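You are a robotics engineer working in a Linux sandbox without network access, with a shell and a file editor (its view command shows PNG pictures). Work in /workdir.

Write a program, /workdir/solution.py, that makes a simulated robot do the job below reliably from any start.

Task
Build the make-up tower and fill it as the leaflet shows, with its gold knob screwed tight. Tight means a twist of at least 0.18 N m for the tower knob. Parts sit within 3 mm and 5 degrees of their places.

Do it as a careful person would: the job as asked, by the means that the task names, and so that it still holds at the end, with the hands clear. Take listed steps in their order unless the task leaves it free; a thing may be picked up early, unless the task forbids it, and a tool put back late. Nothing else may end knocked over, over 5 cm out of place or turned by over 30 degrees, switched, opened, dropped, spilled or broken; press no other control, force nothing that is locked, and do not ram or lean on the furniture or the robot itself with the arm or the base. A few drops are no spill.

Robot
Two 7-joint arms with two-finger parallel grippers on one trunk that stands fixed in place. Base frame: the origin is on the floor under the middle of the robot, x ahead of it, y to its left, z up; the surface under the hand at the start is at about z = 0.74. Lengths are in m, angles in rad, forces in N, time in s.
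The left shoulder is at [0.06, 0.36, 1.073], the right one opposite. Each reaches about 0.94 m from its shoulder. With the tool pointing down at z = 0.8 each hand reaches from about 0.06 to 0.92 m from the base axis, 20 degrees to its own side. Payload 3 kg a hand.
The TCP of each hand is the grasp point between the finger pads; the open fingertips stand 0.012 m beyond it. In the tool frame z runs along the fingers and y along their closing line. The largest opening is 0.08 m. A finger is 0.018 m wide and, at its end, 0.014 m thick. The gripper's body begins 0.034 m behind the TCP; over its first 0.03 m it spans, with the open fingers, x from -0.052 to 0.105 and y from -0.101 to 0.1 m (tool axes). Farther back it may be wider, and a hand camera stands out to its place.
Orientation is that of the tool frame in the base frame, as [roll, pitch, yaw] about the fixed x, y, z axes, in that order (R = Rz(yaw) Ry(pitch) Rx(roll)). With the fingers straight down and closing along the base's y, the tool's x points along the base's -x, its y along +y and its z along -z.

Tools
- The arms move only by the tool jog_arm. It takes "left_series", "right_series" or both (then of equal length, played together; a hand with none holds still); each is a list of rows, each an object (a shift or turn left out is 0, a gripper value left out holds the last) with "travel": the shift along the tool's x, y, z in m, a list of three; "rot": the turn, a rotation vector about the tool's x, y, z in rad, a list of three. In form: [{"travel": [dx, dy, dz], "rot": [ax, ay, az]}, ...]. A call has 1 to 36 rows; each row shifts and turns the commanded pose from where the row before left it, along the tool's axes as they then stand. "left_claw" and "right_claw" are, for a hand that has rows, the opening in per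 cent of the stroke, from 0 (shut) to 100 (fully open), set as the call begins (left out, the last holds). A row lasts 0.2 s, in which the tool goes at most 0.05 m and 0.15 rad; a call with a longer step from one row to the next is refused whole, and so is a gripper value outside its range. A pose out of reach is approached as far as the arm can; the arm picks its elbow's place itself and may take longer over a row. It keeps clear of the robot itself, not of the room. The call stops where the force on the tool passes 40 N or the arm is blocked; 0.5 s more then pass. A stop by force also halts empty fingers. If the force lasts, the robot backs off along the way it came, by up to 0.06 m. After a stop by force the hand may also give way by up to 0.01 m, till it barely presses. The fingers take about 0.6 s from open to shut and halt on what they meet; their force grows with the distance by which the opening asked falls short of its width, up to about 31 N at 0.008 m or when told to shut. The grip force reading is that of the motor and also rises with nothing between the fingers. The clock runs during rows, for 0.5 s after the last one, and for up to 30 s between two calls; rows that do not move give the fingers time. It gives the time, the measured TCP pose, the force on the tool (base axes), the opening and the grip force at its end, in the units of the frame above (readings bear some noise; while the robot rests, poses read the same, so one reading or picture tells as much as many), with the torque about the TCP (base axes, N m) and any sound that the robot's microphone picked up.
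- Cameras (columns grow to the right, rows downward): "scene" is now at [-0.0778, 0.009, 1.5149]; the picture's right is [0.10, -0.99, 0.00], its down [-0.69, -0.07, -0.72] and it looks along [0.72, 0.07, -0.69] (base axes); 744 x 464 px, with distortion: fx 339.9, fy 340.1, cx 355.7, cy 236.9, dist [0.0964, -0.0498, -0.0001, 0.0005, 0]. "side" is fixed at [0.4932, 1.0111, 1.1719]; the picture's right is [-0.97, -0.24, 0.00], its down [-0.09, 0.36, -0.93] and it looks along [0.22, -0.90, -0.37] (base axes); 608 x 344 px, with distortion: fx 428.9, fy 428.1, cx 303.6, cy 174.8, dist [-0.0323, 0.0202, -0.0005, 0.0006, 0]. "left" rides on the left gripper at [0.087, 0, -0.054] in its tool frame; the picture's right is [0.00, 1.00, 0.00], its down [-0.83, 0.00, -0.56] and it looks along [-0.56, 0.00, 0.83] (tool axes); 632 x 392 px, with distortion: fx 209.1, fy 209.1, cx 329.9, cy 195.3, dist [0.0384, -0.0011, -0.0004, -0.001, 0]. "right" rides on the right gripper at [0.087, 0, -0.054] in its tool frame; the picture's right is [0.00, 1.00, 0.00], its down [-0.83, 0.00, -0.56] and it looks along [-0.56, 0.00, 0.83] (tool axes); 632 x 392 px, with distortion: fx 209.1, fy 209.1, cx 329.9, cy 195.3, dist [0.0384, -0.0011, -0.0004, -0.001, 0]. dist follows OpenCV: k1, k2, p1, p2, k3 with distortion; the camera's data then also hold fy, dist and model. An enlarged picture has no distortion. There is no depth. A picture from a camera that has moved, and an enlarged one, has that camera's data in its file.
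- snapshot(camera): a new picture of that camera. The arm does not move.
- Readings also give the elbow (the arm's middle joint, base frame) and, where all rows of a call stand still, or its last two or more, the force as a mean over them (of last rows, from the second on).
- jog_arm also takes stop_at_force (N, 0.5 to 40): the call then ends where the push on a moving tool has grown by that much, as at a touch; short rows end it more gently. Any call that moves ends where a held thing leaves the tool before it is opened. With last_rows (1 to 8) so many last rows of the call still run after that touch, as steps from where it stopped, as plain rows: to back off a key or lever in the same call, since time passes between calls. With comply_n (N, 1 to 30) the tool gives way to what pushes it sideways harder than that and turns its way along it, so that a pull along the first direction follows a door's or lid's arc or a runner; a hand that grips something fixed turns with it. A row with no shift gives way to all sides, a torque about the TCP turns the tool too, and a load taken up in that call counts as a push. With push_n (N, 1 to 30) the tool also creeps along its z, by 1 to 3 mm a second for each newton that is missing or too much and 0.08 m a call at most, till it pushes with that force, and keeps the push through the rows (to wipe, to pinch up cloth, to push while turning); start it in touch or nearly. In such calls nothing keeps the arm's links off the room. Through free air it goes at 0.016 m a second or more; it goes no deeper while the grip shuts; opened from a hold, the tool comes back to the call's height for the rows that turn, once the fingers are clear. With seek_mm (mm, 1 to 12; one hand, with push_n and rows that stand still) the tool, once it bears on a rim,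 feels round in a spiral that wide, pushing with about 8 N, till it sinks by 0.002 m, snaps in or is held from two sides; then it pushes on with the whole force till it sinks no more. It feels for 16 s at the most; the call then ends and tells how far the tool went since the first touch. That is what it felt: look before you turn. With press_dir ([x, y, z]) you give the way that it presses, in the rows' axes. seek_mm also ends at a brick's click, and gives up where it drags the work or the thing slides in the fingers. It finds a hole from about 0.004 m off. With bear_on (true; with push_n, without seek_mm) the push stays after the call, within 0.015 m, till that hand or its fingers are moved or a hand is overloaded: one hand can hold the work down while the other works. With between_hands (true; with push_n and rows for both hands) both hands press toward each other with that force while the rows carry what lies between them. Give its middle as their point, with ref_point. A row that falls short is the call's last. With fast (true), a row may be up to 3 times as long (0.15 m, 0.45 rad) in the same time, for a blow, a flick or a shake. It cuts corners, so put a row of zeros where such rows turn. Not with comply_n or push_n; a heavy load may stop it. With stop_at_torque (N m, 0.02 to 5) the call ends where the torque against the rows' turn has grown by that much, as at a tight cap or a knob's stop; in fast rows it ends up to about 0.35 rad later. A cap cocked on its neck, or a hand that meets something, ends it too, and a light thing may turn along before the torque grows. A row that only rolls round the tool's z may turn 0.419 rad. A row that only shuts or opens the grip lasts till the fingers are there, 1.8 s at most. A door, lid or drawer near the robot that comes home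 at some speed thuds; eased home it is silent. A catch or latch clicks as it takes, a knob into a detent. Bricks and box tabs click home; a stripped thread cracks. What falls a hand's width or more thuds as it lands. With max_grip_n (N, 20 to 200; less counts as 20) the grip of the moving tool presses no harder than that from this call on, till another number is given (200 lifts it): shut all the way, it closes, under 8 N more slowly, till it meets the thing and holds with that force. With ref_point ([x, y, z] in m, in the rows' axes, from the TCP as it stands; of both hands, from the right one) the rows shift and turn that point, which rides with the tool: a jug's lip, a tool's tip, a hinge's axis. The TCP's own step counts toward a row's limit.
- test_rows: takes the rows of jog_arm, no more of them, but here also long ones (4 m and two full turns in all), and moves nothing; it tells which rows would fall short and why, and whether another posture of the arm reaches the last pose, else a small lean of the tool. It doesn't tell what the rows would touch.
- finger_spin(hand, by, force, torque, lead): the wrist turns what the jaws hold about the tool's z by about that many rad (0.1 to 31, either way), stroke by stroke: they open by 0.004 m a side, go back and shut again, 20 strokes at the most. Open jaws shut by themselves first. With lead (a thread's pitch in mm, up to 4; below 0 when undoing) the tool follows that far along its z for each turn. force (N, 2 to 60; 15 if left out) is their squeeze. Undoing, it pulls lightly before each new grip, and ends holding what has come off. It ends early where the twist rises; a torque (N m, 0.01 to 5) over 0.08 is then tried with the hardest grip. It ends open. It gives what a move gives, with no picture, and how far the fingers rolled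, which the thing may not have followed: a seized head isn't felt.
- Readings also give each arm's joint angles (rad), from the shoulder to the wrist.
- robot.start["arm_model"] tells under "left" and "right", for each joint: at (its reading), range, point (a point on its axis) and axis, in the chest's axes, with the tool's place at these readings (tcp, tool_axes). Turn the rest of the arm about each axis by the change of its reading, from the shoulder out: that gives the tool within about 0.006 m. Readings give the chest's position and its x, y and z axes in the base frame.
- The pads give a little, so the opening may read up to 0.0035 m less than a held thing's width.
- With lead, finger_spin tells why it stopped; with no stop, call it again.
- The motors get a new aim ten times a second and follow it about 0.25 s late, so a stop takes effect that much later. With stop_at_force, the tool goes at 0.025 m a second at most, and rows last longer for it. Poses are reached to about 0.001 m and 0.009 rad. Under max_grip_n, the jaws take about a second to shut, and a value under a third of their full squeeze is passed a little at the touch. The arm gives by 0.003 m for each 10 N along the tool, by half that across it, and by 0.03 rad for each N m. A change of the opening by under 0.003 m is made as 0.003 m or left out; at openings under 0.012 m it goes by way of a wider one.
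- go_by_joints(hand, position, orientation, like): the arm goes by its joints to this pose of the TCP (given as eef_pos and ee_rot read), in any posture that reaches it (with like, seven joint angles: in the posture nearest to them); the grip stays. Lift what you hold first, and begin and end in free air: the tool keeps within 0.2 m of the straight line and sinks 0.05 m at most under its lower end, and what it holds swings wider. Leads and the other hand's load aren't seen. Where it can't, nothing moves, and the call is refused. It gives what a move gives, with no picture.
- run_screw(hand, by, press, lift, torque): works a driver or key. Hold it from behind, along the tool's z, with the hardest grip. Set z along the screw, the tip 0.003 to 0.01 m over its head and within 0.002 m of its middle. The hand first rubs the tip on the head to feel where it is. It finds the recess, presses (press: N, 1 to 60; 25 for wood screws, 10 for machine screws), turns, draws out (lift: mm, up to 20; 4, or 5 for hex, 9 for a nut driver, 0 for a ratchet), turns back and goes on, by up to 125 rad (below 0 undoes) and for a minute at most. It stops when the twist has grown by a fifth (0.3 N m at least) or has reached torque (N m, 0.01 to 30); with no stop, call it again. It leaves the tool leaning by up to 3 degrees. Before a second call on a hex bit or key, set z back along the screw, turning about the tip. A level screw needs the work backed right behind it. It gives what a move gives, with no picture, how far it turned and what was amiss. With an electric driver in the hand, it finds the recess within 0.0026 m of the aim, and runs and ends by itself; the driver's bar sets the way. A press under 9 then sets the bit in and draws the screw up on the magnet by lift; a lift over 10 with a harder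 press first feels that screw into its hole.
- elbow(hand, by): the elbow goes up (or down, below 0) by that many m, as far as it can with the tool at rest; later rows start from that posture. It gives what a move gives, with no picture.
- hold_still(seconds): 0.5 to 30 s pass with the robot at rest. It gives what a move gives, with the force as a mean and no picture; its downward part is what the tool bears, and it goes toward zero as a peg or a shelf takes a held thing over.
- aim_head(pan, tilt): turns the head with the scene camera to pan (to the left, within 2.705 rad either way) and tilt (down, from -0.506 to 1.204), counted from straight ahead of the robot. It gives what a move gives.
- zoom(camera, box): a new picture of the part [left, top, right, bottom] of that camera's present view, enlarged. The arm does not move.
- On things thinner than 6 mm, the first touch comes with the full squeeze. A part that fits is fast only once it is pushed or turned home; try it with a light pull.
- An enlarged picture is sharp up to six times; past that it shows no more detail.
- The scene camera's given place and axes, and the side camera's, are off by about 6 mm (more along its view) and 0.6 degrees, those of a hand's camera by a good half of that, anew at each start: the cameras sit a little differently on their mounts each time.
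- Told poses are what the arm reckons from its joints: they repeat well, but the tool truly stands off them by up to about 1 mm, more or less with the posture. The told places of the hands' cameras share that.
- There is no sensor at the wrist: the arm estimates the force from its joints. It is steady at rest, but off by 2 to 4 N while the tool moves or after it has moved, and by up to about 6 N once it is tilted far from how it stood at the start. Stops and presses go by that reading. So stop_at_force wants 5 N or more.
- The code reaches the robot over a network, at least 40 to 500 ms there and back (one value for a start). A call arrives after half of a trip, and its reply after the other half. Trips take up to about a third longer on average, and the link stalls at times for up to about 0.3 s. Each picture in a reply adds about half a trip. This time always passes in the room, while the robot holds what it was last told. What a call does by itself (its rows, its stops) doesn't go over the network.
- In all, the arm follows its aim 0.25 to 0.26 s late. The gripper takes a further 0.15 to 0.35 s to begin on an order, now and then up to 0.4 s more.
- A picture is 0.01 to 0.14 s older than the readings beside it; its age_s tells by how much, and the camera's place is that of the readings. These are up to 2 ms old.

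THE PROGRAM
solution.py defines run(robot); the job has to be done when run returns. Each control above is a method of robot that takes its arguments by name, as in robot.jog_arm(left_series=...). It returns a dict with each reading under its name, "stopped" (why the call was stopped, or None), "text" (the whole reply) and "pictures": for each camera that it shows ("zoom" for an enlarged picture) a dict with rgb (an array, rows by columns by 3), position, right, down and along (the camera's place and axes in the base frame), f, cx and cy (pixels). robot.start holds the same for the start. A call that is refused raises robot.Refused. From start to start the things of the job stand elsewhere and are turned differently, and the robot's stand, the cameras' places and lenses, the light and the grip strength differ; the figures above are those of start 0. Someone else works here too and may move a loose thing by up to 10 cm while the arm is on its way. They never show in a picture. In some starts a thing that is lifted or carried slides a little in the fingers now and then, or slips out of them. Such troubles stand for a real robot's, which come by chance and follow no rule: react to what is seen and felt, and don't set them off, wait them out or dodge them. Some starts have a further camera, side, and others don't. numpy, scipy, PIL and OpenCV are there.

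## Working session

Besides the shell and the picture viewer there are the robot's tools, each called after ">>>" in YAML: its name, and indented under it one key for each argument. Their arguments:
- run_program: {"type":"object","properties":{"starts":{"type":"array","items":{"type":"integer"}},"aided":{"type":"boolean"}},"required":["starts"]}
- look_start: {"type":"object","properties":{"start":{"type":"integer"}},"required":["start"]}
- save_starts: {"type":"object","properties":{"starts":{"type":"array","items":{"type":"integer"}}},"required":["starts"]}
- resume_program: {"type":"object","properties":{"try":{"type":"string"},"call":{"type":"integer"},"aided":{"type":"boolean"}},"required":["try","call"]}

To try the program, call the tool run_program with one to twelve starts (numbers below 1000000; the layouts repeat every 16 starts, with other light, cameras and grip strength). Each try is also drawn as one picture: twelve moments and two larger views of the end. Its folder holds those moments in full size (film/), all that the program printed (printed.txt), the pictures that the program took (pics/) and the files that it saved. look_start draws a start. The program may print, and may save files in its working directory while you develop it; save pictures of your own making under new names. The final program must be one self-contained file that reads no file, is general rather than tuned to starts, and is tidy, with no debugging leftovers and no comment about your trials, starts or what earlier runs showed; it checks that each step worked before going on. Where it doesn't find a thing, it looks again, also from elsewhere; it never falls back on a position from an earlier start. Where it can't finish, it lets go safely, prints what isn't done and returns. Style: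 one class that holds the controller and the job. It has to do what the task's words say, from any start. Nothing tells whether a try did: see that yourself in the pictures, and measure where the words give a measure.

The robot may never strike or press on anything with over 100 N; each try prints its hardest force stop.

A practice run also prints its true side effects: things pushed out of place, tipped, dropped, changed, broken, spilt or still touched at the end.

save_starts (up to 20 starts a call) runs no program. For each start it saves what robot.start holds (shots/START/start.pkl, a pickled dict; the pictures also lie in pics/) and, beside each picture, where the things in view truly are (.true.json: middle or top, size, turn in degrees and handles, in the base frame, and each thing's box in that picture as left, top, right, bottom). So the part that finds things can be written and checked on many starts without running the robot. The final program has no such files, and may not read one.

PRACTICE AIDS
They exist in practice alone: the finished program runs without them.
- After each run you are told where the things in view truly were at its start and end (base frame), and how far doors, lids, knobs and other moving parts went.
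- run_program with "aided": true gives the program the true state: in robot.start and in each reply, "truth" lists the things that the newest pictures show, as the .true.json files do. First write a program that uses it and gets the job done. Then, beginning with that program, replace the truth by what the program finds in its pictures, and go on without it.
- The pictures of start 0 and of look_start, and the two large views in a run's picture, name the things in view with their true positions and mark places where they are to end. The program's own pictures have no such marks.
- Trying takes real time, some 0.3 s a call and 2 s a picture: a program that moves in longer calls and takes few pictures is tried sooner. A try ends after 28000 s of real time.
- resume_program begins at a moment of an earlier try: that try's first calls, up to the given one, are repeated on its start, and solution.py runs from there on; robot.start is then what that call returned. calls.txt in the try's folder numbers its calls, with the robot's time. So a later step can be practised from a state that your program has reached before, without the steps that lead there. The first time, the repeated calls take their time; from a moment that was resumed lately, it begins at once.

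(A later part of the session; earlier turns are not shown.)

>>> run_program:
  starts: [59,60,61,62,63,64,65,66,67,68,69,70]

```text
start 59: the program ran to its end; ended at 1042 s after 454 calls; force stops 0; side effects: none; picture: runs/030_start59/film.png
truly, at the start (base frame, m): tower base middle [0.802, -0.001, 0.757], turned 110.0 degrees; cream pot middle [0.612, 0.263, 0.76], turned -179.0 degrees; divider middle [0.702, 0.348, 0.771], turned -1.0 degrees; cream pot middle [0.61, -0.15, 0.76], turned 92.0 degrees; divider middle [0.701, 0.313, 0.771], turned -1.0 degrees; cream pot middle [0.779, 0.47, 0.76], turned 86.0 degrees; divider middle [0.7, 0.278, 0.771], turned -1.0 degrees; cream pot middle [0.617, 0.179, 0.76], turned 91.0 degrees; divider middle [0.699, 0.243, 0.771], turned -1.0 degrees; tower column middle [0.897, -0.207, 0.784], turned 50.0 degrees; large tier middle [0.858, 0.252, 0.791], turned -88.0 degrees; small tier middle [0.851, -0.309, 0.755], turned 7.0 degrees; serum bottle middle [0.621, -0.068, 0.767], turned -105.0 degrees; black lipstick middle [0.863, -0.404, 0.774], turned -29.0 degrees; serum bottle middle [0.734, -0.347, 0.767], turned -47.0 degrees; black lipstick middle [0.727, -0.185, 0.774], turned 138.0 degrees
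truly, at the end (base frame, m): tower base middle [0.663, 0.022, 0.757], turned -180.0 degrees; cream pot middle [0.616, -0.025, 0.772], turned 59.0 degrees; divider middle [0.728, 0.022, 0.775], turned 0.0 degrees; cream pot middle [0.71, 0.068, 0.772], turned 34.0 degrees; divider middle [0.597, 0.022, 0.775], turned 0.0 degrees; cream pot middle [0.616, 0.069, 0.772], turned 72.0 degrees; divider middle [0.663, 0.089, 0.775], turned -90.0 degrees; cream pot middle [0.71, -0.024, 0.772], turned 121.0 degrees; divider middle [0.663, -0.043, 0.775], turned -90.0 degrees; tower column middle [0.955, -0.168, 0.756], turned 124.0 degrees; large tier middle [0.858, 0.252, 0.791], turned -88.0 degrees; small tier middle [0.851, -0.309, 0.755], turned 7.0 degrees; serum bottle middle [0.668, -0.203, 0.767], turned -120.0 degrees; black lipstick middle [0.863, -0.404, 0.774], turned -29.0 degrees; serum bottle middle [0.734, -0.347, 0.767], turned -47.0 degrees; black lipstick middle [0.727, -0.185, 0.774], turned 138.0 degrees
Setback: the pot has slipped out of the fingers.
Setback: the column has slipped out of the fingers.
Setback: there is no way to take the column to its place.
Setback: there is no way to take the column to its place.
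Setback: there is no way to take the column to its place.
Setback: there is no way to take the column to its place.
Setback: there is no way to take the column to its place.
Setback: there is no way to take the column to its place.
Setback: there is no way to take the column to its place.
Setback: there is no way to take the column to its place.
Setback: there is no way to take the column to its place.
Not done: 1 x column not in place, 1 x large tier not in place, 4 x bottle not in place, 1 x small tier not in place, 1 x knob not in place, 4 x lipstick not in place.

start 60: the program ran to its end; ended at 1464 s after 734 calls; force stops 0; side effects: none; picture: runs/030_start60/film.png
truly, at the start (base frame, m): tower base middle [0.811, 0.016, 0.757], turned -89.0 degrees; cream pot middle [0.648, 0.519, 0.76], turned 27.0 degrees; divider middle [0.74, 0.539, 0.771], turned -1.0 degrees; cream pot middle [0.598, 0.215, 0.76], turned -67.0 degrees; divider middle [0.739, 0.504, 0.771], turned -1.0 degrees; cream pot middle [0.605, 0.432, 0.76], turned 51.0 degrees; divider middle [0.738, 0.469, 0.771], turned -1.0 degrees; cream pot middle [0.631, 0.128, 0.76], turned -76.0 degrees; divider middle [0.737, 0.434, 0.771], turned -1.0 degrees; tower column middle [0.745, -0.152, 0.784], turned 148.0 degrees; large tier middle [0.84, 0.306, 0.791], turned 89.0 degrees; small tier middle [0.903, -0.234, 0.755], turned -88.0 degrees; serum bottle middle [0.674, -0.226, 0.767], turned -90.0 degrees; black lipstick middle [0.733, -0.341, 0.774], turned -99.0 degrees; serum bottle middle [0.868, -0.401, 0.767], turned -98.0 degrees; black lipstick middle [0.821, -0.22, 0.774], turned -6.0 degrees
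truly, at the end (base frame, m): tower base middle [0.673, 0.008, 0.757], turned -180.0 degrees; cream pot middle [0.626, 0.055, 0.772], turned 11.0 degrees; divider middle [0.673, -0.058, 0.775], turned -90.0 degrees; cream pot middle [0.719, -0.039, 0.772], turned -53.0 degrees; divider middle [0.672, 0.074, 0.775], turned -90.0 degrees; cream pot middle [0.626, -0.039, 0.772], turned -52.0 degrees; divider middle [0.607, 0.008, 0.775], turned 0.0 degrees; cream pot middle [0.719, 0.055, 0.772], turned 179.0 degrees; divider middle [0.738, 0.008, 0.775], turned 0.0 degrees; tower column middle [0.673, 0.008, 0.796], turned 89.0 degrees; large tier middle [0.673, 0.008, 0.873], turned 90.0 degrees; small tier middle [0.673, 0.008, 0.899], turned 0.0 degrees; serum bottle middle [0.627, 0.054, 0.854], turned -59.0 degrees; black lipstick middle [0.707, 0.008, 0.923], turned -146.0 degrees; serum bottle middle [0.72, 0.054, 0.854], turned -7.0 degrees; black lipstick middle [0.673, 0.042, 0.923], turned 25.0 degrees
Setback: the pot is not where it was.
The tower is built and filled, and its knob is tight.

start 61: the program ran to its end; ended at 1338 s after 702 calls; force stops 0; side effects: none; picture: runs/030_start61/film.png
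truly, at the start (base frame, m): tower base middle [0.813, 0.067, 0.757], turned -83.0 degrees; cream pot middle [0.655, 0.657, 0.76], turned 85.0 degrees; divider middle [0.713, 0.554, 0.771], turned 29.0 degrees; cream pot middle [0.668, 0.292, 0.76], turned -108.0 degrees; divider middle [0.73, 0.524, 0.771], turned 29.0 degrees; cream pot middle [0.597, -0.038, 0.76], turned -169.0 degrees; divider middle [0.747, 0.493, 0.771], turned 29.0 degrees; cream pot middle [0.597, 0.376, 0.76], turned -152.0 degrees; divider middle [0.764, 0.463, 0.771], turned 29.0 degrees; tower column middle [0.682, -0.286, 0.784], turned -139.0 degrees; large tier middle [0.817, 0.307, 0.791], turned -94.0 degrees; small tier middle [0.813, -0.198, 0.755], turned -85.0 degrees; serum bottle middle [0.72, -0.125, 0.767], turned 10.0 degrees; black lipstick middle [0.597, -0.181, 0.774], turned 35.0 degrees; serum bottle middle [0.745, -0.373, 0.767], turned 82.0 degrees; black lipstick middle [0.642, -0.137, 0.774], turned 176.0 degrees
truly, at the end (base frame, m): tower base middle [0.657, 0.032, 0.757], turned -90.0 degrees; cream pot middle [0.704, -0.015, 0.772], turned 56.0 degrees; divider middle [0.657, -0.033, 0.775], turned -90.0 degrees; cream pot middle [0.704, 0.078, 0.772], turned 163.0 degrees; divider middle [0.723, 0.032, 0.775], turned 0.0 degrees; cream pot middle [0.61, -0.015, 0.772], turned 162.0 degrees; divider middle [0.592, 0.032, 0.775], turned 0.0 degrees; cream pot middle [0.612, 0.079, 0.772], turned -151.0 degrees; divider middle [0.658, 0.098, 0.775], turned -90.0 degrees; tower column middle [0.657, 0.032, 0.796], turned -92.0 degrees; large tier middle [0.657, 0.032, 0.873], turned 179.0 degrees; small tier middle [0.657, 0.032, 0.899], turned 179.0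 degrees; serum bottle middle [0.611, -0.014, 0.854], turned -35.0 degrees; black lipstick middle [0.657, -0.003, 0.923], turned 64.0 degrees; serum bottle middle [0.703, -0.015, 0.854], turned 36.0 degrees; black lipstick middle [0.658, 0.067, 0.923], turned -155.0 degrees
Setback: the base is not where it was.
The tower is built and filled, and its knob is tight.

start 62: the program ran to its end; ended at 1270 s after 684 calls; force stops 0; side effects: none; picture: runs/030_start62/film.png
truly, at the start (base frame, m): tower base middle [0.75, 0.006, 0.757], turned -95.0 degrees; cream pot middle [0.593, 0.238, 0.76], turned 57.0 degrees; divider middle [0.634, 0.423, 0.771], turned 22.0 degrees; cream pot middle [0.597, 0.169, 0.76], turned -87.0 degrees; divider middle [0.647, 0.391, 0.771], turned 22.0 degrees; cream pot middle [0.553, -0.034, 0.76], turned 128.0 degrees; divider middle [0.661, 0.359, 0.771], turned 22.0 degrees; cream pot middle [0.69, 0.177, 0.76], turned -47.0 degrees; divider middle [0.674, 0.326, 0.771], turned 22.0 degrees; tower column middle [0.626, -0.272, 0.784], turned 160.0 degrees; large tier middle [0.906, 0.272, 0.791], turned -148.0 degrees; small tier middle [0.88, -0.278, 0.755], turned -73.0 degrees; serum bottle middle [0.763, -0.408, 0.767], turned 139.0 degrees; black lipstick middle [0.783, -0.297, 0.774], turned -139.0 degrees; serum bottle middle [0.735, -0.245, 0.767], turned -149.0 degrees; black lipstick middle [0.588, 0.048, 0.774], turned -115.0 degrees
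truly, at the end (base frame, m): tower base middle [0.723, -0.003, 0.757], turned -90.0 degrees; cream pot middle [0.77, 0.044, 0.772], turned -18.0 degrees; divider middle [0.788, -0.003, 0.775], turned 0.0 degrees; cream pot middle [0.77, -0.05, 0.772], turned -11.0 degrees; divider middle [0.722, -0.069, 0.775], turned -90.0 degrees; cream pot middle [0.676, -0.05, 0.772], turned 99.0 degrees; divider middle [0.723, 0.063, 0.775], turned -90.0 degrees; cream pot middle [0.676, 0.044, 0.772], turned -37.0 degrees; divider middle [0.656, -0.003, 0.775], turned 0.0 degrees; tower column middle [0.723, -0.003, 0.796], turned -90.0 degrees; large tier middle [0.722, -0.003, 0.873], turned 90.0 degrees; small tier middle [0.722, -0.003, 0.899], turned -90.0 degrees; serum bottle middle [0.676, -0.05, 0.854], turned -86.0 degrees; black lipstick middle [0.687, -0.003, 0.923], turned 175.0 degrees; serum bottle middle [0.769, -0.049, 0.854], turned 149.0 degrees; black lipstick middle [0.756, -0.003, 0.923], turned -84.0 degrees
Setback: the pot is not where it was.
The tower is built and filled, and its knob is tight.

start 63: the program ran to its end; ended at 1241 s after 672 calls; force stops 0; side effects: none; picture: runs/030_start63/film.png
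truly, at the start (base frame, m): tower base middle [0.804, 0.08, 0.757], turned -80.0 degrees; cream pot middle [0.886, 0.466, 0.76], turned -72.0 degrees; divider middle [0.621, 0.498, 0.771], turned 27.0 degrees; cream pot middle [0.631, 0.159, 0.76], turned 47.0 degrees; divider middle [0.637, 0.467, 0.771], turned 27.0 degrees; cream pot middle [0.71, 0.327, 0.76], turned -93.0 degrees; divider middle [0.653, 0.436, 0.771], turned 27.0 degrees; cream pot middle [0.596, 0.306, 0.76], turned 76.0 degrees; divider middle [0.669, 0.404, 0.771], turned 27.0 degrees; tower column middle [0.615, -0.059, 0.784], turned 24.0 degrees; large tier middle [0.845, 0.317, 0.791], turned 177.0 degrees; small tier middle [0.906, -0.253, 0.755], turned -20.0 degrees; serum bottle middle [0.79, -0.447, 0.767], turned 16.0 degrees; black lipstick middle [0.676, -0.13, 0.774], turned 171.0 degrees; serum bottle middle [0.738, -0.207, 0.767], turned -26.0 degrees; black lipstick middle [0.688, -0.281, 0.774], turned 151.0 degrees
truly, at the end (base frame, m): tower base middle [0.678, 0.012, 0.757], turned -180.0 degrees; cream pot middle [0.725, -0.034, 0.772], turned -116.0 degrees; divider middle [0.679, -0.053, 0.775], turned -90.0 degrees; cream pot middle [0.725, 0.059, 0.772], turned -28.0 degrees; divider middle [0.612, 0.012, 0.775], turned 0.0 degrees; cream pot middle [0.633, 0.058, 0.772], turned -93.0 degrees; divider middle [0.744, 0.013, 0.775], turned 0.0 degrees; cream pot middle [0.632, -0.035, 0.772], turned 2.0 degrees; divider middle [0.678, 0.079, 0.775], turned -90.0 degrees; tower column middle [0.678, 0.012, 0.796], turned -1.0 degrees; large tier middle [0.679, 0.012, 0.873], turned -180.0 degrees; small tier middle [0.679, 0.012, 0.899], turned 90.0 degrees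; serum bottle middle [0.725, -0.034, 0.854], turned -29.0 degrees; black lipstick middle [0.644, 0.011, 0.923], turned 111.0 degrees; serum bottle middle [0.632, -0.035, 0.854], turned -41.0 degrees; black lipstick middle [0.713, 0.012, 0.923], turned 104.0 degrees
The tower is built and filled, and its knob is tight.

start 64: the program ran to its end; ended at 1282 s after 698 calls; force stops 0; side effects: none; picture: runs/030_start64/film.png
truly, at the start (base frame, m): tower base middle [0.778, 0.111, 0.757], turned -89.0 degrees; cream pot middle [0.895, 0.514, 0.76], turned 74.0 degrees; divider middle [0.633, 0.514, 0.771], turned -2.0 degrees; cream pot middle [0.612, 0.227, 0.76], turned -6.0 degrees; divider middle [0.632, 0.479, 0.771], turned -2.0 degrees; cream pot middle [0.606, 0.093, 0.76], turned -17.0 degrees; divider middle [0.631, 0.444, 0.771], turned -2.0 degrees; cream pot middle [0.71, 0.329, 0.76], turned -41.0 degrees; divider middle [0.629, 0.409, 0.771], turned -2.0 degrees; tower column middle [0.656, -0.261, 0.784], turned -144.0 degrees; large tier middle [0.855, 0.354, 0.791], turned -90.0 degrees; small tier middle [0.935, -0.248, 0.755], turned -4.0 degrees; serum bottle middle [0.835, -0.312, 0.767], turned -13.0 degrees; black lipstick middle [0.696, -0.347, 0.774], turned -21.0 degrees; serum bottle middle [0.682, -0.106, 0.767], turned 134.0 degrees; black lipstick middle [0.661, -0.045, 0.774], turned 106.0 degrees
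truly, at the end (base frame, m): tower base middle [0.657, 0.057, 0.757], turned -180.0 degrees; cream pot middle [0.704, 0.105, 0.772], turned -46.0 degrees; divider middle [0.658, -0.009, 0.775], turned -90.0 degrees; cream pot middle [0.61, 0.104, 0.772], turned 10.0 degrees; divider middle [0.657, 0.123, 0.775], turned -90.0 degrees; cream pot middle [0.611, 0.011, 0.772], turned -79.0 degrees; divider middle [0.722, 0.058, 0.775], turned 0.0 degrees; cream pot middle [0.703, 0.01, 0.772], turned -41.0 degrees; divider middle [0.592, 0.057, 0.775], turned 0.0 degrees; tower column middle [0.657, 0.058, 0.796], turned 179.0 degrees; large tier middle [0.657, 0.058, 0.873], turned 180.0 degrees; small tier middle [0.658, 0.058, 0.899], turned 90.0 degrees; serum bottle middle [0.704, 0.104, 0.854], turned 32.0 degrees; black lipstick middle [0.658, 0.023, 0.923], turned 23.0 degrees; serum bottle middle [0.704, 0.011, 0.854], turned 44.0 degrees; black lipstick middle [0.658, 0.092, 0.923], turned 122.0 degrees
Setback: the base is not where it was.
solution.py:380: RuntimeWarning: invalid value encountered in cast
  cv2.fillConvexPoly(cover, np.int32(outline + 0.5), filling)
solution.py:381: RuntimeWarning: invalid value encountered in cast
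  cv2.polylines(cover, [np.int32(outline + 0.5)], True, 2, 1 + 2 * margin)
The tower is built and filled, and its knob is tight.

start 65: the program ran to its end; ended at 1628 s after 807 calls; force stops 0; side effects: none; picture: runs/030_start65/film.png
truly, at the start (base frame, m): tower base middle [0.768, -0.069, 0.757], turned -82.0 degrees; cream pot middle [0.716, 0.444, 0.76], turned 173.0 degrees; divider middle [0.65, 0.369, 0.771], turned 1.0 degrees; cream pot middle [0.597, -0.025, 0.76], turned -159.0 degrees; divider middle [0.651, 0.334, 0.771], turned 1.0 degrees; cream pot middle [0.786, 0.105, 0.76], turned -99.0 degrees; divider middle [0.651, 0.299, 0.771], turned 1.0 degrees; cream pot middle [0.681, 0.144, 0.76], turned -35.0 degrees; divider middle [0.651, 0.264, 0.771], turned 1.0 degrees; tower column middle [0.72, -0.31, 0.784], turned -96.0 degrees; large tier middle [0.828, 0.237, 0.791], turned -89.0 degrees; small tier middle [0.698, -0.547, 0.755], turned 108.0 degrees; serum bottle middle [0.652, -0.382, 0.767], turned -75.0 degrees; black lipstick middle [0.612, -0.149, 0.774], turned 37.0 degrees; serum bottle middle [0.706, -0.375, 0.767], turned -108.0 degrees; black lipstick middle [0.807, -0.245, 0.774], turned -179.0 degrees
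truly, at the end (base frame, m): tower base middle [0.658, -0.013, 0.757], turned 180.0 degrees; cream pot middle [0.704, 0.034, 0.772], turned 113.0 degrees; divider middle [0.723, -0.013, 0.775], turned 0.0 degrees; cream pot middle [0.611, 0.034, 0.772], turned -128.0 degrees; divider middle [0.592, -0.013, 0.775], turned 0.0 degrees; cream pot middle [0.704, -0.059, 0.772], turned -54.0 degrees; divider middle [0.658, -0.078, 0.775], turned -90.0 degrees; cream pot middle [0.611, -0.059, 0.772], turned -109.0 degrees; divider middle [0.658, 0.054, 0.775], turned -90.0 degrees; tower column middle [0.657, -0.013, 0.796], turned -92.0 degrees; large tier middle [0.657, -0.013, 0.873], turned -90.0 degrees; small tier middle [0.657, -0.013, 0.899], turned 180.0 degrees; serum bottle middle [0.704, 0.033, 0.854], turned -30.0 degrees; black lipstick middle [0.691, -0.013, 0.923], turned -37.0 degrees; serum bottle middle [0.611, 0.034, 0.854], turned -64.0 degrees; black lipstick middle [0.658, 0.021, 0.923], turned -147.0 degrees
Setback: the base has slipped out of the fingers.
Setback: the base is not where it was.
Setback: the base has slipped out of the fingers.
Setback: the divider has slipped out of the fingers.
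Setback: the small tier has slipped out of the fingers.
The tower is built and filled, and its knob is tight.

start 66: the program ran to its end; ended at 1318 s after 678 calls; force stops 0; side effects: none; picture: runs/030_start66/film.png
truly, at the start (base frame, m): tower base middle [0.76, 0.053, 0.757], turned -78.0 degrees; cream pot middle [0.586, 0.017, 0.76], turned 168.0 degrees; divider middle [0.655, 0.51, 0.771], turned 15.0 degrees; cream pot middle [0.586, 0.16, 0.76], turned -4.0 degrees; divider middle [0.664, 0.476, 0.771], turned 15.0 degrees; cream pot middle [0.652, 0.307, 0.76], turned -98.0 degrees; divider middle [0.673, 0.442, 0.771], turned 15.0 degrees; cream pot middle [0.662, 0.234, 0.76], turned -74.0 degrees; divider middle [0.682, 0.408, 0.771], turned 15.0 degrees; tower column middle [0.783, -0.332, 0.784], turned -59.0 degrees; large tier middle [0.855, 0.305, 0.791], turned -93.0 degrees; small tier middle [0.903, -0.192, 0.755], turned 82.0 degrees; serum bottle middle [0.656, -0.147, 0.767], turned 36.0 degrees; black lipstick middle [0.732, -0.312, 0.774], turned 25.0 degrees; serum bottle middle [0.783, -0.396, 0.767], turned 172.0 degrees; black lipstick middle [0.58, -0.077, 0.774], turned 152.0 degrees
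truly, at the end (base frame, m): tower base middle [0.672, 0.033, 0.757], turned -90.0 degrees; cream pot middle [0.625, 0.08, 0.772], turned -163.0 degrees; divider middle [0.672, -0.033, 0.775], turned -90.0 degrees; cream pot middle [0.625, -0.014, 0.772], turned -49.0 degrees; divider middle [0.672, 0.099, 0.775], turned -90.0 degrees; cream pot middle [0.719, -0.014, 0.772], turned -99.0 degrees; divider middle [0.737, 0.033, 0.775], turned 0.0 degrees; cream pot middle [0.72, 0.08, 0.772], turned 178.0 degrees; divider middle [0.606, 0.032, 0.775], turned 0.0 degrees; tower column middle [0.672, 0.033, 0.796], turned 0.0 degrees; large tier middle [0.672, 0.032, 0.873], turned -180.0 degrees; small tier middle [0.672, 0.033, 0.899], turned -180.0 degrees; serum bottle middle [0.719, -0.014, 0.854], turned -23.0 degrees; black lipstick middle [0.672, -0.002, 0.923], turned 71.0 degrees; serum bottle middle [0.626, 0.079, 0.854], turned -142.0 degrees; black lipstick middle [0.637, 0.033, 0.923], turned 78.0 degrees
Setback: the pot is not where it was.
The tower is built and filled, and its knob is tight.

start 67: the program ran to its end; ended at 1277 s after 665 calls; force stops 0; side effects: none; picture: runs/030_start67/film.png
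truly, at the start (base frame, m): tower base middle [0.778, -0.075, 0.757], turned -105.0 degrees; cream pot middle [0.777, 0.319, 0.76], turned -102.0 degrees; divider middle [0.676, 0.34, 0.771], turned 6.0 degrees; cream pot middle [0.6, 0.169, 0.76], turned -113.0 degrees; divider middle [0.68, 0.305, 0.771], turned 6.0 degrees; cream pot middle [0.585, 0.266, 0.76], turned -91.0 degrees; divider middle [0.683, 0.271, 0.771], turned 6.0 degrees; cream pot middle [0.677, 0.11, 0.76], turned -44.0 degrees; divider middle [0.686, 0.236, 0.771], turned 6.0 degrees; tower column middle [0.689, -0.501, 0.784], turned 34.0 degrees; large tier middle [0.846, 0.178, 0.791], turned -88.0 degrees; small tier middle [0.808, -0.331, 0.755], turned -177.0 degrees; serum bottle middle [0.683, -0.325, 0.767], turned 155.0 degrees; black lipstick middle [0.62, -0.409, 0.774], turned 161.0 degrees; serum bottle middle [0.615, -0.358, 0.767], turned -83.0 degrees; black lipstick middle [0.741, -0.426, 0.774], turned 40.0 degrees
truly, at the end (base frame, m): tower base middle [0.674, -0.007, 0.757], turned -90.0 degrees; cream pot middle [0.72, 0.039, 0.772], turned 138.0 degrees; divider middle [0.674, 0.058, 0.775], turned -90.0 degrees; cream pot middle [0.627, -0.053, 0.772], turned -158.0 degrees; divider middle [0.674, -0.074, 0.775], turned -90.0 degrees; cream pot middle [0.72, -0.054, 0.772], turned -123.0 degrees; divider middle [0.608, -0.008, 0.775], turned 0.0 degrees; cream pot middle [0.626, 0.04, 0.772], turned -31.0 degrees; divider middle [0.739, -0.008, 0.775], turned 0.0 degrees; tower column middle [0.674, -0.007, 0.796], turned 88.0 degrees; large tier middle [0.674, -0.008, 0.873], turned 180.0 degrees; small tier middle [0.673, -0.007, 0.899], turned 90.0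 degrees; serum bottle middle [0.72, 0.039, 0.854], turned -159.0 degrees; black lipstick middle [0.674, 0.027, 0.923], turned -154.0 degrees; serum bottle middle [0.627, -0.054, 0.854], turned 36.0 degrees; black lipstick middle [0.708, -0.008, 0.923], turned -6.0 degrees
The tower is built and filled, and its knob is tight.

start 68: the program ran to its end; ended at 1416 s after 712 calls; force stops 0; side effects: none; picture: runs/030_start68/film.png
truly, at the start (base frame, m): tower base middle [0.757, 0.067, 0.757], turned -93.0 degrees; cream pot middle [0.703, 0.623, 0.76], turned -98.0 degrees; divider middle [0.637, 0.518, 0.771], turned 2.0 degrees; cream pot middle [0.61, 0.29, 0.76], turned -124.0 degrees; divider middle [0.638, 0.483, 0.771], turned 2.0 degrees; cream pot middle [0.695, 0.236, 0.76], turned 165.0 degrees; divider middle [0.639, 0.448, 0.771], turned 2.0 degrees; cream pot middle [0.752, 0.483, 0.76], turned -140.0 degrees; divider middle [0.64, 0.413, 0.771], turned 2.0 degrees; tower column middle [0.922, -0.27, 0.784], turned -85.0 degrees; large tier middle [0.84, 0.345, 0.791], turned -90.0 degrees; small tier middle [0.816, -0.233, 0.755], turned -114.0 degrees; serum bottle middle [0.642, -0.378, 0.767], turned 155.0 degrees; black lipstick middle [0.632, -0.14, 0.774], turned 132.0 degrees; serum bottle middle [0.753, -0.404, 0.767], turned 168.0 degrees; black lipstick middle [0.852, -0.1, 0.774], turned 16.0 degrees
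truly, at the end (base frame, m): tower base middle [0.658, 0.033, 0.757], turned -90.0 degrees; cream pot middle [0.611, -0.014, 0.772], turned 157.0 degrees; divider middle [0.658, -0.032, 0.775], turned -90.0 degrees; cream pot middle [0.705, 0.08, 0.772], turned 147.0 degrees; divider middle [0.657, 0.1, 0.775], turned -90.0 degrees; cream pot middle [0.704, -0.014, 0.772], turned -175.0 degrees; divider middle [0.723, 0.033, 0.775], turned 0.0 degrees; cream pot middle [0.611, 0.08, 0.772], turned -155.0 degrees; divider middle [0.591, 0.032, 0.775], turned 0.0 degrees; tower column middle [0.658, 0.033, 0.796], turned 0.0 degrees; large tier middle [0.658, 0.032, 0.873], turned -90.0 degrees; small tier middle [0.658, 0.032, 0.899], turned -89.0 degrees; serum bottle middle [0.704, 0.08, 0.854], turned -145.0 degrees; black lipstick middle [0.658, 0.066, 0.923], turned 164.0 degrees; serum bottle middle [0.612, -0.014, 0.854], turned 168.0 degrees; black lipstick middle [0.623, 0.032, 0.923], turned 1.0 degrees
Setback: the left hand was stopped on its way down: stopped in row 9 (left hand): the force on the tool changed by as much as was asked; the commanded pose now lies on the row's line, as far along as the tool got.
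The tower is built and filled, and its knob is tight.

start 69: the program ran to its end; ended at 1151 s after 630 calls; force stops 0; side effects: none; picture: runs/030_start69/film.png
truly, at the start (base frame, m): tower base middle [0.663, 0.01, 0.757], turned -130.0 degrees; cream pot middle [0.878, 0.152, 0.76], turned 44.0 degrees; divider middle [0.617, 0.35, 0.771], turned 3.0 degrees; cream pot middle [0.898, 0.279, 0.76], turned -115.0 degrees; divider middle [0.618, 0.315, 0.771], turned 3.0 degrees; cream pot middle [0.744, 0.25, 0.76], turned -111.0 degrees; divider middle [0.62, 0.28, 0.771], turned 3.0 degrees; cream pot middle [0.663, 0.537, 0.76], turned -134.0 degrees; divider middle [0.622, 0.245, 0.771], turned 3.0 degrees; tower column middle [0.658, -0.276, 0.784], turned -14.0 degrees; large tier middle [0.832, 0.429, 0.791], turned 171.0 degrees; small tier middle [0.845, -0.253, 0.755], turned -99.0 degrees; serum bottle middle [0.725, -0.338, 0.767], turned -159.0 degrees; black lipstick middle [0.599, -0.336, 0.774], turned -121.0 degrees; serum bottle middle [0.854, -0.488, 0.767], turned 14.0 degrees; black lipstick middle [0.62, -0.182, 0.774], turned -80.0 degrees
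truly, at the end (base frame, m): tower base middle [0.663, 0.002, 0.757], turned -90.0 degrees; cream pot middle [0.71, -0.045, 0.772], turned 29.0 degrees; divider middle [0.662, -0.064, 0.775], turned -90.0 degrees; cream pot middle [0.709, 0.049, 0.772], turned 139.0 degrees; divider middle [0.662, 0.068, 0.775], turned -90.0 degrees; cream pot middle [0.616, -0.044, 0.772], turned 174.0 degrees; divider middle [0.728, 0.002, 0.775], turned 0.0 degrees; cream pot middle [0.615, 0.049, 0.772], turned -147.0 degrees; divider middle [0.597, 0.002, 0.775], turned 0.0 degrees; tower column middle [0.663, 0.002, 0.796], turned -3.0 degrees; large tier middle [0.663, 0.002, 0.873], turned 90.0 degrees; small tier middle [0.662, 0.002, 0.899], turned 0.0 degrees; serum bottle middle [0.616, -0.044, 0.854], turned -27.0 degrees; black lipstick middle [0.662, -0.033, 0.923], turned -77.0 degrees; serum bottle middle [0.709, 0.049, 0.854], turned -47.0 degrees; black lipstick middle [0.663, 0.036, 0.923], turned -50.0 degrees
The tower is built and filled, and its knob is tight.

start 70: the program ran to its end; ended at 1749 s after 854 calls; force stops 0; side effects: none; picture: runs/030_start70/film.png
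truly, at the start (base frame, m): tower base middle [0.786, 0.076, 0.757], turned -100.0 degrees; cream pot middle [0.598, 0.266, 0.76], turned 73.0 degrees; divider middle [0.62, 0.559, 0.771], turned 32.0 degrees; cream pot middle [0.586, 0.018, 0.76], turned 100.0 degrees; divider middle [0.639, 0.529, 0.771], turned 32.0 degrees; cream pot middle [0.8, 0.494, 0.76], turned -145.0 degrees; divider middle [0.657, 0.499, 0.771], turned 32.0 degrees; cream pot middle [0.708, 0.29, 0.76], turned -63.0 degrees; divider middle [0.676, 0.47, 0.771], turned 32.0 degrees; tower column middle [0.926, -0.266, 0.784], turned 31.0 degrees; large tier middle [0.844, 0.312, 0.791], turned -88.0 degrees; small tier middle [0.894, -0.138, 0.755], turned -7.0 degrees; serum bottle middle [0.777, -0.201, 0.767], turned -20.0 degrees; black lipstick middle [0.591, 0.08, 0.774], turned 53.0 degrees; serum bottle middle [0.721, -0.11, 0.767], turned 31.0 degrees; black lipstick middle [0.867, -0.299, 0.774], turned 97.0 degrees
truly, at the end (base frame, m): tower base middle [0.658, 0.033, 0.757], turned -90.0 degrees; cream pot middle [0.61, -0.014, 0.772], turned -2.0 degrees; divider middle [0.657, -0.033, 0.775], turned -90.0 degrees; cream pot middle [0.61, 0.08, 0.772], turned 129.0 degrees; divider middle [0.658, 0.099, 0.775], turned -90.0 degrees; cream pot middle [0.704, -0.014, 0.772], turned -160.0 degrees; divider middle [0.723, 0.032, 0.775], turned 0.0 degrees; cream pot middle [0.704, 0.079, 0.772], turned 162.0 degrees; divider middle [0.592, 0.033, 0.775], turned 0.0 degrees; tower column middle [0.658, 0.033, 0.796], turned 178.0 degrees; large tier middle [0.658, 0.033, 0.873], turned -90.0 degrees; small tier middle [0.658, 0.033, 0.899], turned 0.0 degrees; serum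 bottle middle [0.704, -0.014, 0.854], turned -80.0 degrees; black lipstick middle [0.658, -0.002, 0.923], turned 36.0 degrees; serum bottle middle [0.704, 0.079, 0.854], turned 0.0 degrees; black lipstick middle [0.623, 0.033, 0.923], turned 81.0 degrees
Setback: the column has slipped out of the fingers.
Setback: the left hand was stopped on its way down: stopped in row 9 (left hand): the force on the tool changed by as much as was asked; the commanded pose now lies on the row's line, as far along as the tool got.
The tower is built and filled, and its knob is tight.
```

```bash
cd /workdir && python dev/dg.py 030; grep -n "PICK column" -A14 runs/030_start59/log.txt | cut -c1-220 | head -60
```

```text
start59  botR. basR~0.4. potL. potL. potL. potL~0.2
  !175 the pot has slipped out of the fingers [F232 pot 710,68,752 z1.0 0.74/0.82] divL. divL. divL. divL. colR~0.4
  !361 the column has slipped out of the fingers [F416 col 918,-193,755 z0.0 0.64/0.86]
  !416 there is no way to take the column to its place !423 !427 !431 !435 !439 !443 !447 !451
start60  potL. lipL. basL~0.4. potL. potL
  !141 the pot is not where it was [F164 pot 586,501,740 z1.0 0.72/0.91] potL. potL. potL~0.2. divL. divL. divL. divL. colR. larL. botR(-1.6) botR(-1.4) botR~0.2. botR~0.2. lipR. smaR~0.4. lipR. knoR(8.0) sp17 sp15 sp4 tw[-5.21 -4.73] tw[ 0.63 -0.12] lipR. lipR. lipR. lipL. tw[0.23 0.04] min pot-16
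start61  potR. basL~0.2
  !76 the base is not where it was [F102 bas 762,86,740 z1.0 0.75/0.91] basL. potL. potL. potR. potL. divL. divL. divL. divL. colR. larL. botR(-1.4) botR. botR. botR~0.2. smaR. knoR~0.6. knoR(9.6) sp18 sp15 sp4 tw[-3.72 -4.01] tw[ 0.01 -0.39] lipR. lipR. lipR. lipR. tw[-0.81 -0.46] min pot-10
start62  basL. potR. potL
  !100 the pot is not where it was [F127 pot 729,229,740 z1.0 0.74/0.79] potL. potR. potL. divL. divL. divL. divL~0.2. colR. larL~0.6. botR(-1.3) botR. botR. botR~0.2. smaR~0.4. knoR~0.2. knoR(7.7) sp19 sp15 sp3 tw[-3.2 -2.67] tw[0.2 0.23] lipR. lipR. lipR. lipL~0.2. tw[-0.24 0.16] min pot-24
start63  colR. basL~0.2. potL. potL. potL. potL~0.4. divL. divL. divL. divL. colR. larL. botR. botR. botR. botR~0.6. smaR~0.4. lipR. knoR(8.6) sp18 sp15 sp5 tw[-4.14 -3.87] tw[1.48 1. ] lipR. lipR. lipR. lipR~0.2. tw[-0.34 -0.02] min pot-9
start64  potL. lipR. basL
  !96 the base is not where it was [F122 bas 851,91,740 z1.0 0.79/0.93] basL~0.4. potL. potL. potL. potL~0.4. divL. divL. divL. divL(1.3) colR. larL~0.2. botR(-1.6) botR(-1.3) botR. botR. smaR~0.8. knoR(8.6) sp18 sp15 sp4 tw[-4.76 -4.45] tw[ 0.03 -0.05] lipR. lipR. lipR~0.2. lipR~0.6. tw[-0.16 -0.32] min pot-7
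start65  potL. basR
  !76 the base has slipped out of the fingers [F101 bas 769,-70,740 z1.0 0.69/0.92] basR
  !108 the base is not where it was [F131 bas 814,-97,740 z1.0 0.66/0.90] basR~0.2
  !140 the base has slipped out of the fingers [F163 bas 814,-97,740 z1.0 0.68/0.91] basR~0.2. potL. potL. potL. potL. divL
  !297 the divider has slipped out of the fingers [F352 div 658,-78,753 z1.0 0.53/0.84] divL. divL. divL. colR. larL. botR. botR(-1.9) botR. botR. smaR
  !593 the small tier has slipped out of the fingers [F618 sma 689,-430,740 z1.0 0.70/0.84] smaR. knoR(8.2) sp17 sp15 sp4 tw[-2.94 -2.75] tw[0.13 0.19] lipR. lipR. lipR. lipR~0.4. tw[-0.73 0.67] min pot-19
start66  potL. basL. potL
  !95 the pot is not where it was [F119 pot 734,295,741 z1.0 0.72/0.86] potL. potL. potR. potL. divL. divL. divL. divL. colR. larL~0.2. botR. botR. botR. botR. smaR~0.6. knoR(8.2) sp18 sp15 sp4 tw[-4.58 -4.57] tw[0.58 0.13] lipR. lipR. lipR~0.2. lipR~0.2. tw[-0.06 0.39] min pot-11
start67  potL. botR. basR. potR(4.0). potL. potL. potL. divL. divL. divL. divL. colR. larL~0.2. botR(-1.5) botR. botR. botR. smaR. knoR(8.5) sp19 sp15 sp3 tw[-4.22 -3.65] tw[-1.2 -0.72] lipR. lipR. lipR. lipR. tw[0.61 0.77] min pot-10
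start68  basL. potL
  !72 the left hand was stopped on its way down: stopped [F96 pot 645,214,740 z1.0 0.73/0.90] potL. potL. potL. potL. divL. divL. divL. divL. colR~0.6(18.1)(18.4)(18.7) larL. botR(-1.3) botR(-1.7) botR. botR. smaR. lipR. lipR. knoR(8.5) sp17 sp15 sp4 tw[-6.06 -5.71] tw[0.46 0.44] lipR. lipR. lipR. lipR~0.4. tw[0.81 0.32] min pot-7
start69  basR. potL. potL. potL~0.4. potL~0.4. divL. divL(9.7). divL. divL. colR. larL. botR(-1.6) botR. botR. botR~0.2. smaR~0.2. knoR(8.3) sp18 sp15 sp4 tw[-4.56 -4.3 ] tw[ 0.09 -0.03] lipR. lipR. lipR. lipR~0.6. tw[-1.18 -1.49] min pot-9
start70  potL~0.2. lipL. basL. potL. potL. potL. potL. divL. divL. divL. divL. colR~0.6
  !335 the column has slipped out of the fingers [F391 col 815,-76,756 z0.0 0.68/0.87] smaR~0.6. colR{1.6>1.6,0.1>0.1}. [F447 col 817,-394,756 z0.0 0.63/0.88] colR{1.6>0.0,0.5>1.1}. [F479 col 713,-452,740 z1.0 0.62/0.88] colR. larL. botR. botR<SLID@567>. botR. botR. smaL
  !628 the left hand was stopped on its way down: stopped [F653 sma 633,223,740 z1.0 0.70/0.90] smaL. knoR(7.8) sp18 sp15 sp4 tw[-6.11 -5.93] tw[0.69 0.46] lipR. lipL. lipR. lipR~0.2. tw[-0.55 -0.91] min pot-12
279:[350 662 real 820] PICK column right [ 897. -207.  740.] -> [662.  22. 752.] h 49 None leans 0.00 0.01 tools 0.40 0.40 cost 5.37 tilt 0.40 yaws 0.10 0.79
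280-[351 666]   jog l 14 [ 440.  380. 1150.] err [-2.8   0.1  -2.78] [ 6. -7. -2.] F [ 0.  -0.1 -0.6] gap 80.00 {'claw': 100.0} 
281-[351 666]   elbow before l [ -42.  432. 1375.] [ 0.38 -0.62 -0.36  2.43 -0.21  1.3   0.14] [-2.8   0.1  -2.78] 
282-[352 667]   elbow after l [ -43.  401. 1380.] [ 0.21 -0.59 -0.22  2.43 -0.12  1.29  0.07] [-2.4   0.   -2.38] 
283-[353 670]   jog r 15 [ 897. -207.  869.] err [-0.75 -1.06 -1.56] [ 8.  6. -5.] F [-0.2 -0.3  0.1] gap 40.90 {'claw': 51.2} 
284-[355 672]   around lipstick [ 862. -404.] 0.00
285-[355 672]   around lipstick [ 726. -185.] 0.00
286-[355 672]   around bottle [ 734. -347.] 0.00
287-[355 672]   around bottle [ 756. -254.] 0.00
288-[355 672]   around bottle [ 668. -202.] 0.00
289-[356 672]   refit column d [ 0.33  0.02 -0.19] [  0.  -1. -21.] z 739.92 sup 0.93 108
290-[357 675]   jog r 9 [ 897. -207.  803.] err [ 0.07 -0.6  -0.42] [-0.  2. -3.] F [ 0.4 -0.2  1. ] gap 40.90 {'orce': 9} 
291-[359 676]   refit column d [ 0.32 -0.19 -0.19] [ 0. -0.  1.] z 739.73 sup 0.93 87
292-[360 678]   jog r 1 [ 897. -208.  803.] err [ 0.12 -0.39 -0.32] [-2.  2. -3.] F [-0.5  0.2  0.9] gap 31.90 {'ip_n': 200, 'claw': 0.0} 
293-[361 681]   jog r 36 [705. -20. 918.] err [ 192.58 -187.25   -0.38] [224.   2. 532.] F [0.6 0.9 0.4] gap 0.00 {} stopped in row 13 (right hand): the held thing left the tool; the commanded pose is now the measured on
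```

```bash
cd /workdir && for s in 68 70; do grep -n "SETBACK the left hand was stopped" -B9 -A6 runs/030_start$s/log.txt | cut -c1-230; echo; done
```

```text
46-[64 129]   jog l 1 [657.  34. 775.] err [ 0.2 -0.1  0.2] [-2.  0. -0.] F [1.1 3.2 0.4] gap 24.80 {'claw': 31.2} 
47-[65 131]   jog l 7 [657.  34. 867.] err [-0.1  -0.6   0.21] [-2. -0. -0.] F [1.5 1.7 0.2] gap 24.80 {} 
48-[67 133]   refit base d [0.1  0.27 0.15] [-1.  1. -1.] z 740.15 sup 0.93 636
49-[67 133 real 209] PICK pot left [696. 235. 741.] -> [611.  80. 752.] h 20 None leans 0.00 0.00 tools 0.00 0.00 cost 0.62 tilt 0.00 yaws -1.05 -0.78
50-[68 136]   jog l 7 [696. 235. 867.] err [ 0.58 -0.62 -0.55] [-2. -2. -1.] F [ 2.3  0.2 -1.1] gap 51.80 {'claw': 65.0} 
51-[70 137]   around divider [641. 412.] 0.00
52-[70 137]   around divider [639. 447.] 0.00
53-[71 137]   refit pot d [-0.28  0.   -0.89] [-0. -0. -0.] z 739.88 sup 0.96 113
54-[72 142]   jog l 11 [695. 236. 772.] err [ 0.62  0.03 20.62] [-3.  1.  1.] F [ 3.   0.7 -0.2] gap 51.80 {'orce': 9} stopped in row 9 (left hand): the force on the tool changed by as much as was asked; the commanded pose now lie
55:[72 142] SETBACK the left hand was stopped on its way down: stopped in row 9 (left hand): the force on the tool changed by as much as was asked; the commanded pose now lies on the row's line, as far along as the tool got
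56-[73 143]   jog l 1 [696. 236. 793.] err [0.  0.  0.1] [-0.  0.  0.] F [ 3.1  0.6 -0.4] gap 57.80 {'claw': 72.2} 
57-[74 145]   jog l 7 [696. 236. 893.] err [-0.3  0.2 -0.3] [-0.  0.  0.] F [ 2.   1.4 -1.5] gap 57.80 {} 
58-[76 149]   jog l 10 [ 580.  300. 1120.] err [ 0.2  1.9 -0.7] [ 4. -2. -1.] F [ 1.5  0.7 -1.8] gap 79.90 {'claw': 100.0} 
59-[77 152]   jog r 6 [ 580. -300. 1120.] err [ 0.47  0.   -0.85] [-0.  2.  2.] F [-1.8  1.6  0. ] gap 79.90 {'claw': 100.0} 
60-[82 153] survey tower 0.86 0.91 0.6 lar78/86 (78/85) sma71/83 (71/82) rac54/92 (54/92) 47/96|5/51|3/77 41/89|-3/67|0/42 52/89|13/64|19/37 57/90|47/27|32/38 col75/97 (75/96) pot79/81 pot73/83 pot74/73 pot68/76 (68/75) lip51/83 l
61-[83 172]   jog r 6 [ 440. -380. 1150.] err [-0.23 -0.2  -0.15] [-0. -2.  2.] F [-0.3  1.5 -0.1] gap 79.90 {'claw': 100.0} 

524-[619 1174]   jog r 1 [704.  78. 877.] err [-0.14 -0.45  0.2 ] [ 3. -2.  0.] F [-1.2 -0.5  2.8] gap 25.10 {'claw': 31.2} 
525-[620 1175]   jog r 4 [704.  78. 907.] err [-0.34 -0.45  0.6 ] [ 3. -2.  0.] F [-0.3 -0.2 -0.3] gap 25.10 {} 
526-[622 1177]   refit bottle d [-0.33  0.23  0.1 ] [ 3. -4.  0.] z 827.21 sup 0.95 151
527-[622 1177 real 1274] PICK small tier left [633. 223. 740.] -> [657.  33. 884.] h 16.80 None leans 0.00 0.00 tools 0.00 0.00 cost 0.92 tilt 0.00 yaws -1.57 -1.59
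528-[623 1181]   jog r 16 [ 440. -380. 1150.] err [-0.44 -0.78 -0.33] [-5.  2.  2.] F [-0.9 -0.6  0.2] gap 79.90 {'claw': 100.0} 
529-[624 1185]   jog l 14 [633. 223. 832.] err [ 0.82 -0.22 -0.22] [1. 3. 3.] F [-1.2  0.8  0.4] gap 39.30 {'claw': 48.8} 
530-[626 1186]   around lipstick [636. 353.] 0.00
531-[627 1186]   refit small tier d [0.41 0.47 0.37] [-0.  1.  3.] z 740.06 sup 0.94 410
532-[628 1190]   jog l 9 [633. 222. 769.] err [ 0.05 -0.19 -0.06] [-1.  1.  1.] F [-0.4  0.1  0.9] gap 39.30 {'orce': 9} stopped in row 9 (left hand): the force on the tool changed by as much as was asked; the commanded pose now l
533:[628 1190] SETBACK the left hand was stopped on its way down: stopped in row 9 (left hand): the force on the tool changed by as much as was asked; the commanded pose now lies on the row's line, as far along as the tool got
534-[629 1192]   jog l 1 [633. 222. 769.] err [0.  0.  0.1] [-0. -0. -0.] F [-0.4  0.   1. ] gap 45.20 {'claw': 56.6} 
535-[630 1194]   jog l 7 [633. 222. 869.] err [-0.1  0.2 -0.1] [0. 1. 0.] F [-0.1 -0.8 -3.5] gap 45.20 {} 
536-[631 1194]   jog r 1 [ 440. -380. 1150.] err [-0.04 -0.3  -0.23] [-4.  2.  2.] F [-0.3 -0.2  1.3] gap 79.90 {'claw': 100.0} 
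537-[632 1195]   jog r 1 [ 440. -380. 1150.] err [-0.04 -0.3  -0.23] [-4.  2.  2.] F [-0.4 -0.2  1.2] gap 79.90 {} 
538-[634 1200]   jog l 14 [ 580.  300. 1120.] err [-0.4  0.1  0.3] [ 0.  2. -6.] F [-0.5 -0.1 -2.4] gap 79.90 {'claw': 100.0} 
539-[635 1202]   jog r 6 [ 580. -300. 1120.] err [ 0.06  0.12 -0.43] [-4.  4.  2.] F [-0.5 -0.4  0.3] gap 79.90 {'claw': 100.0} 
```

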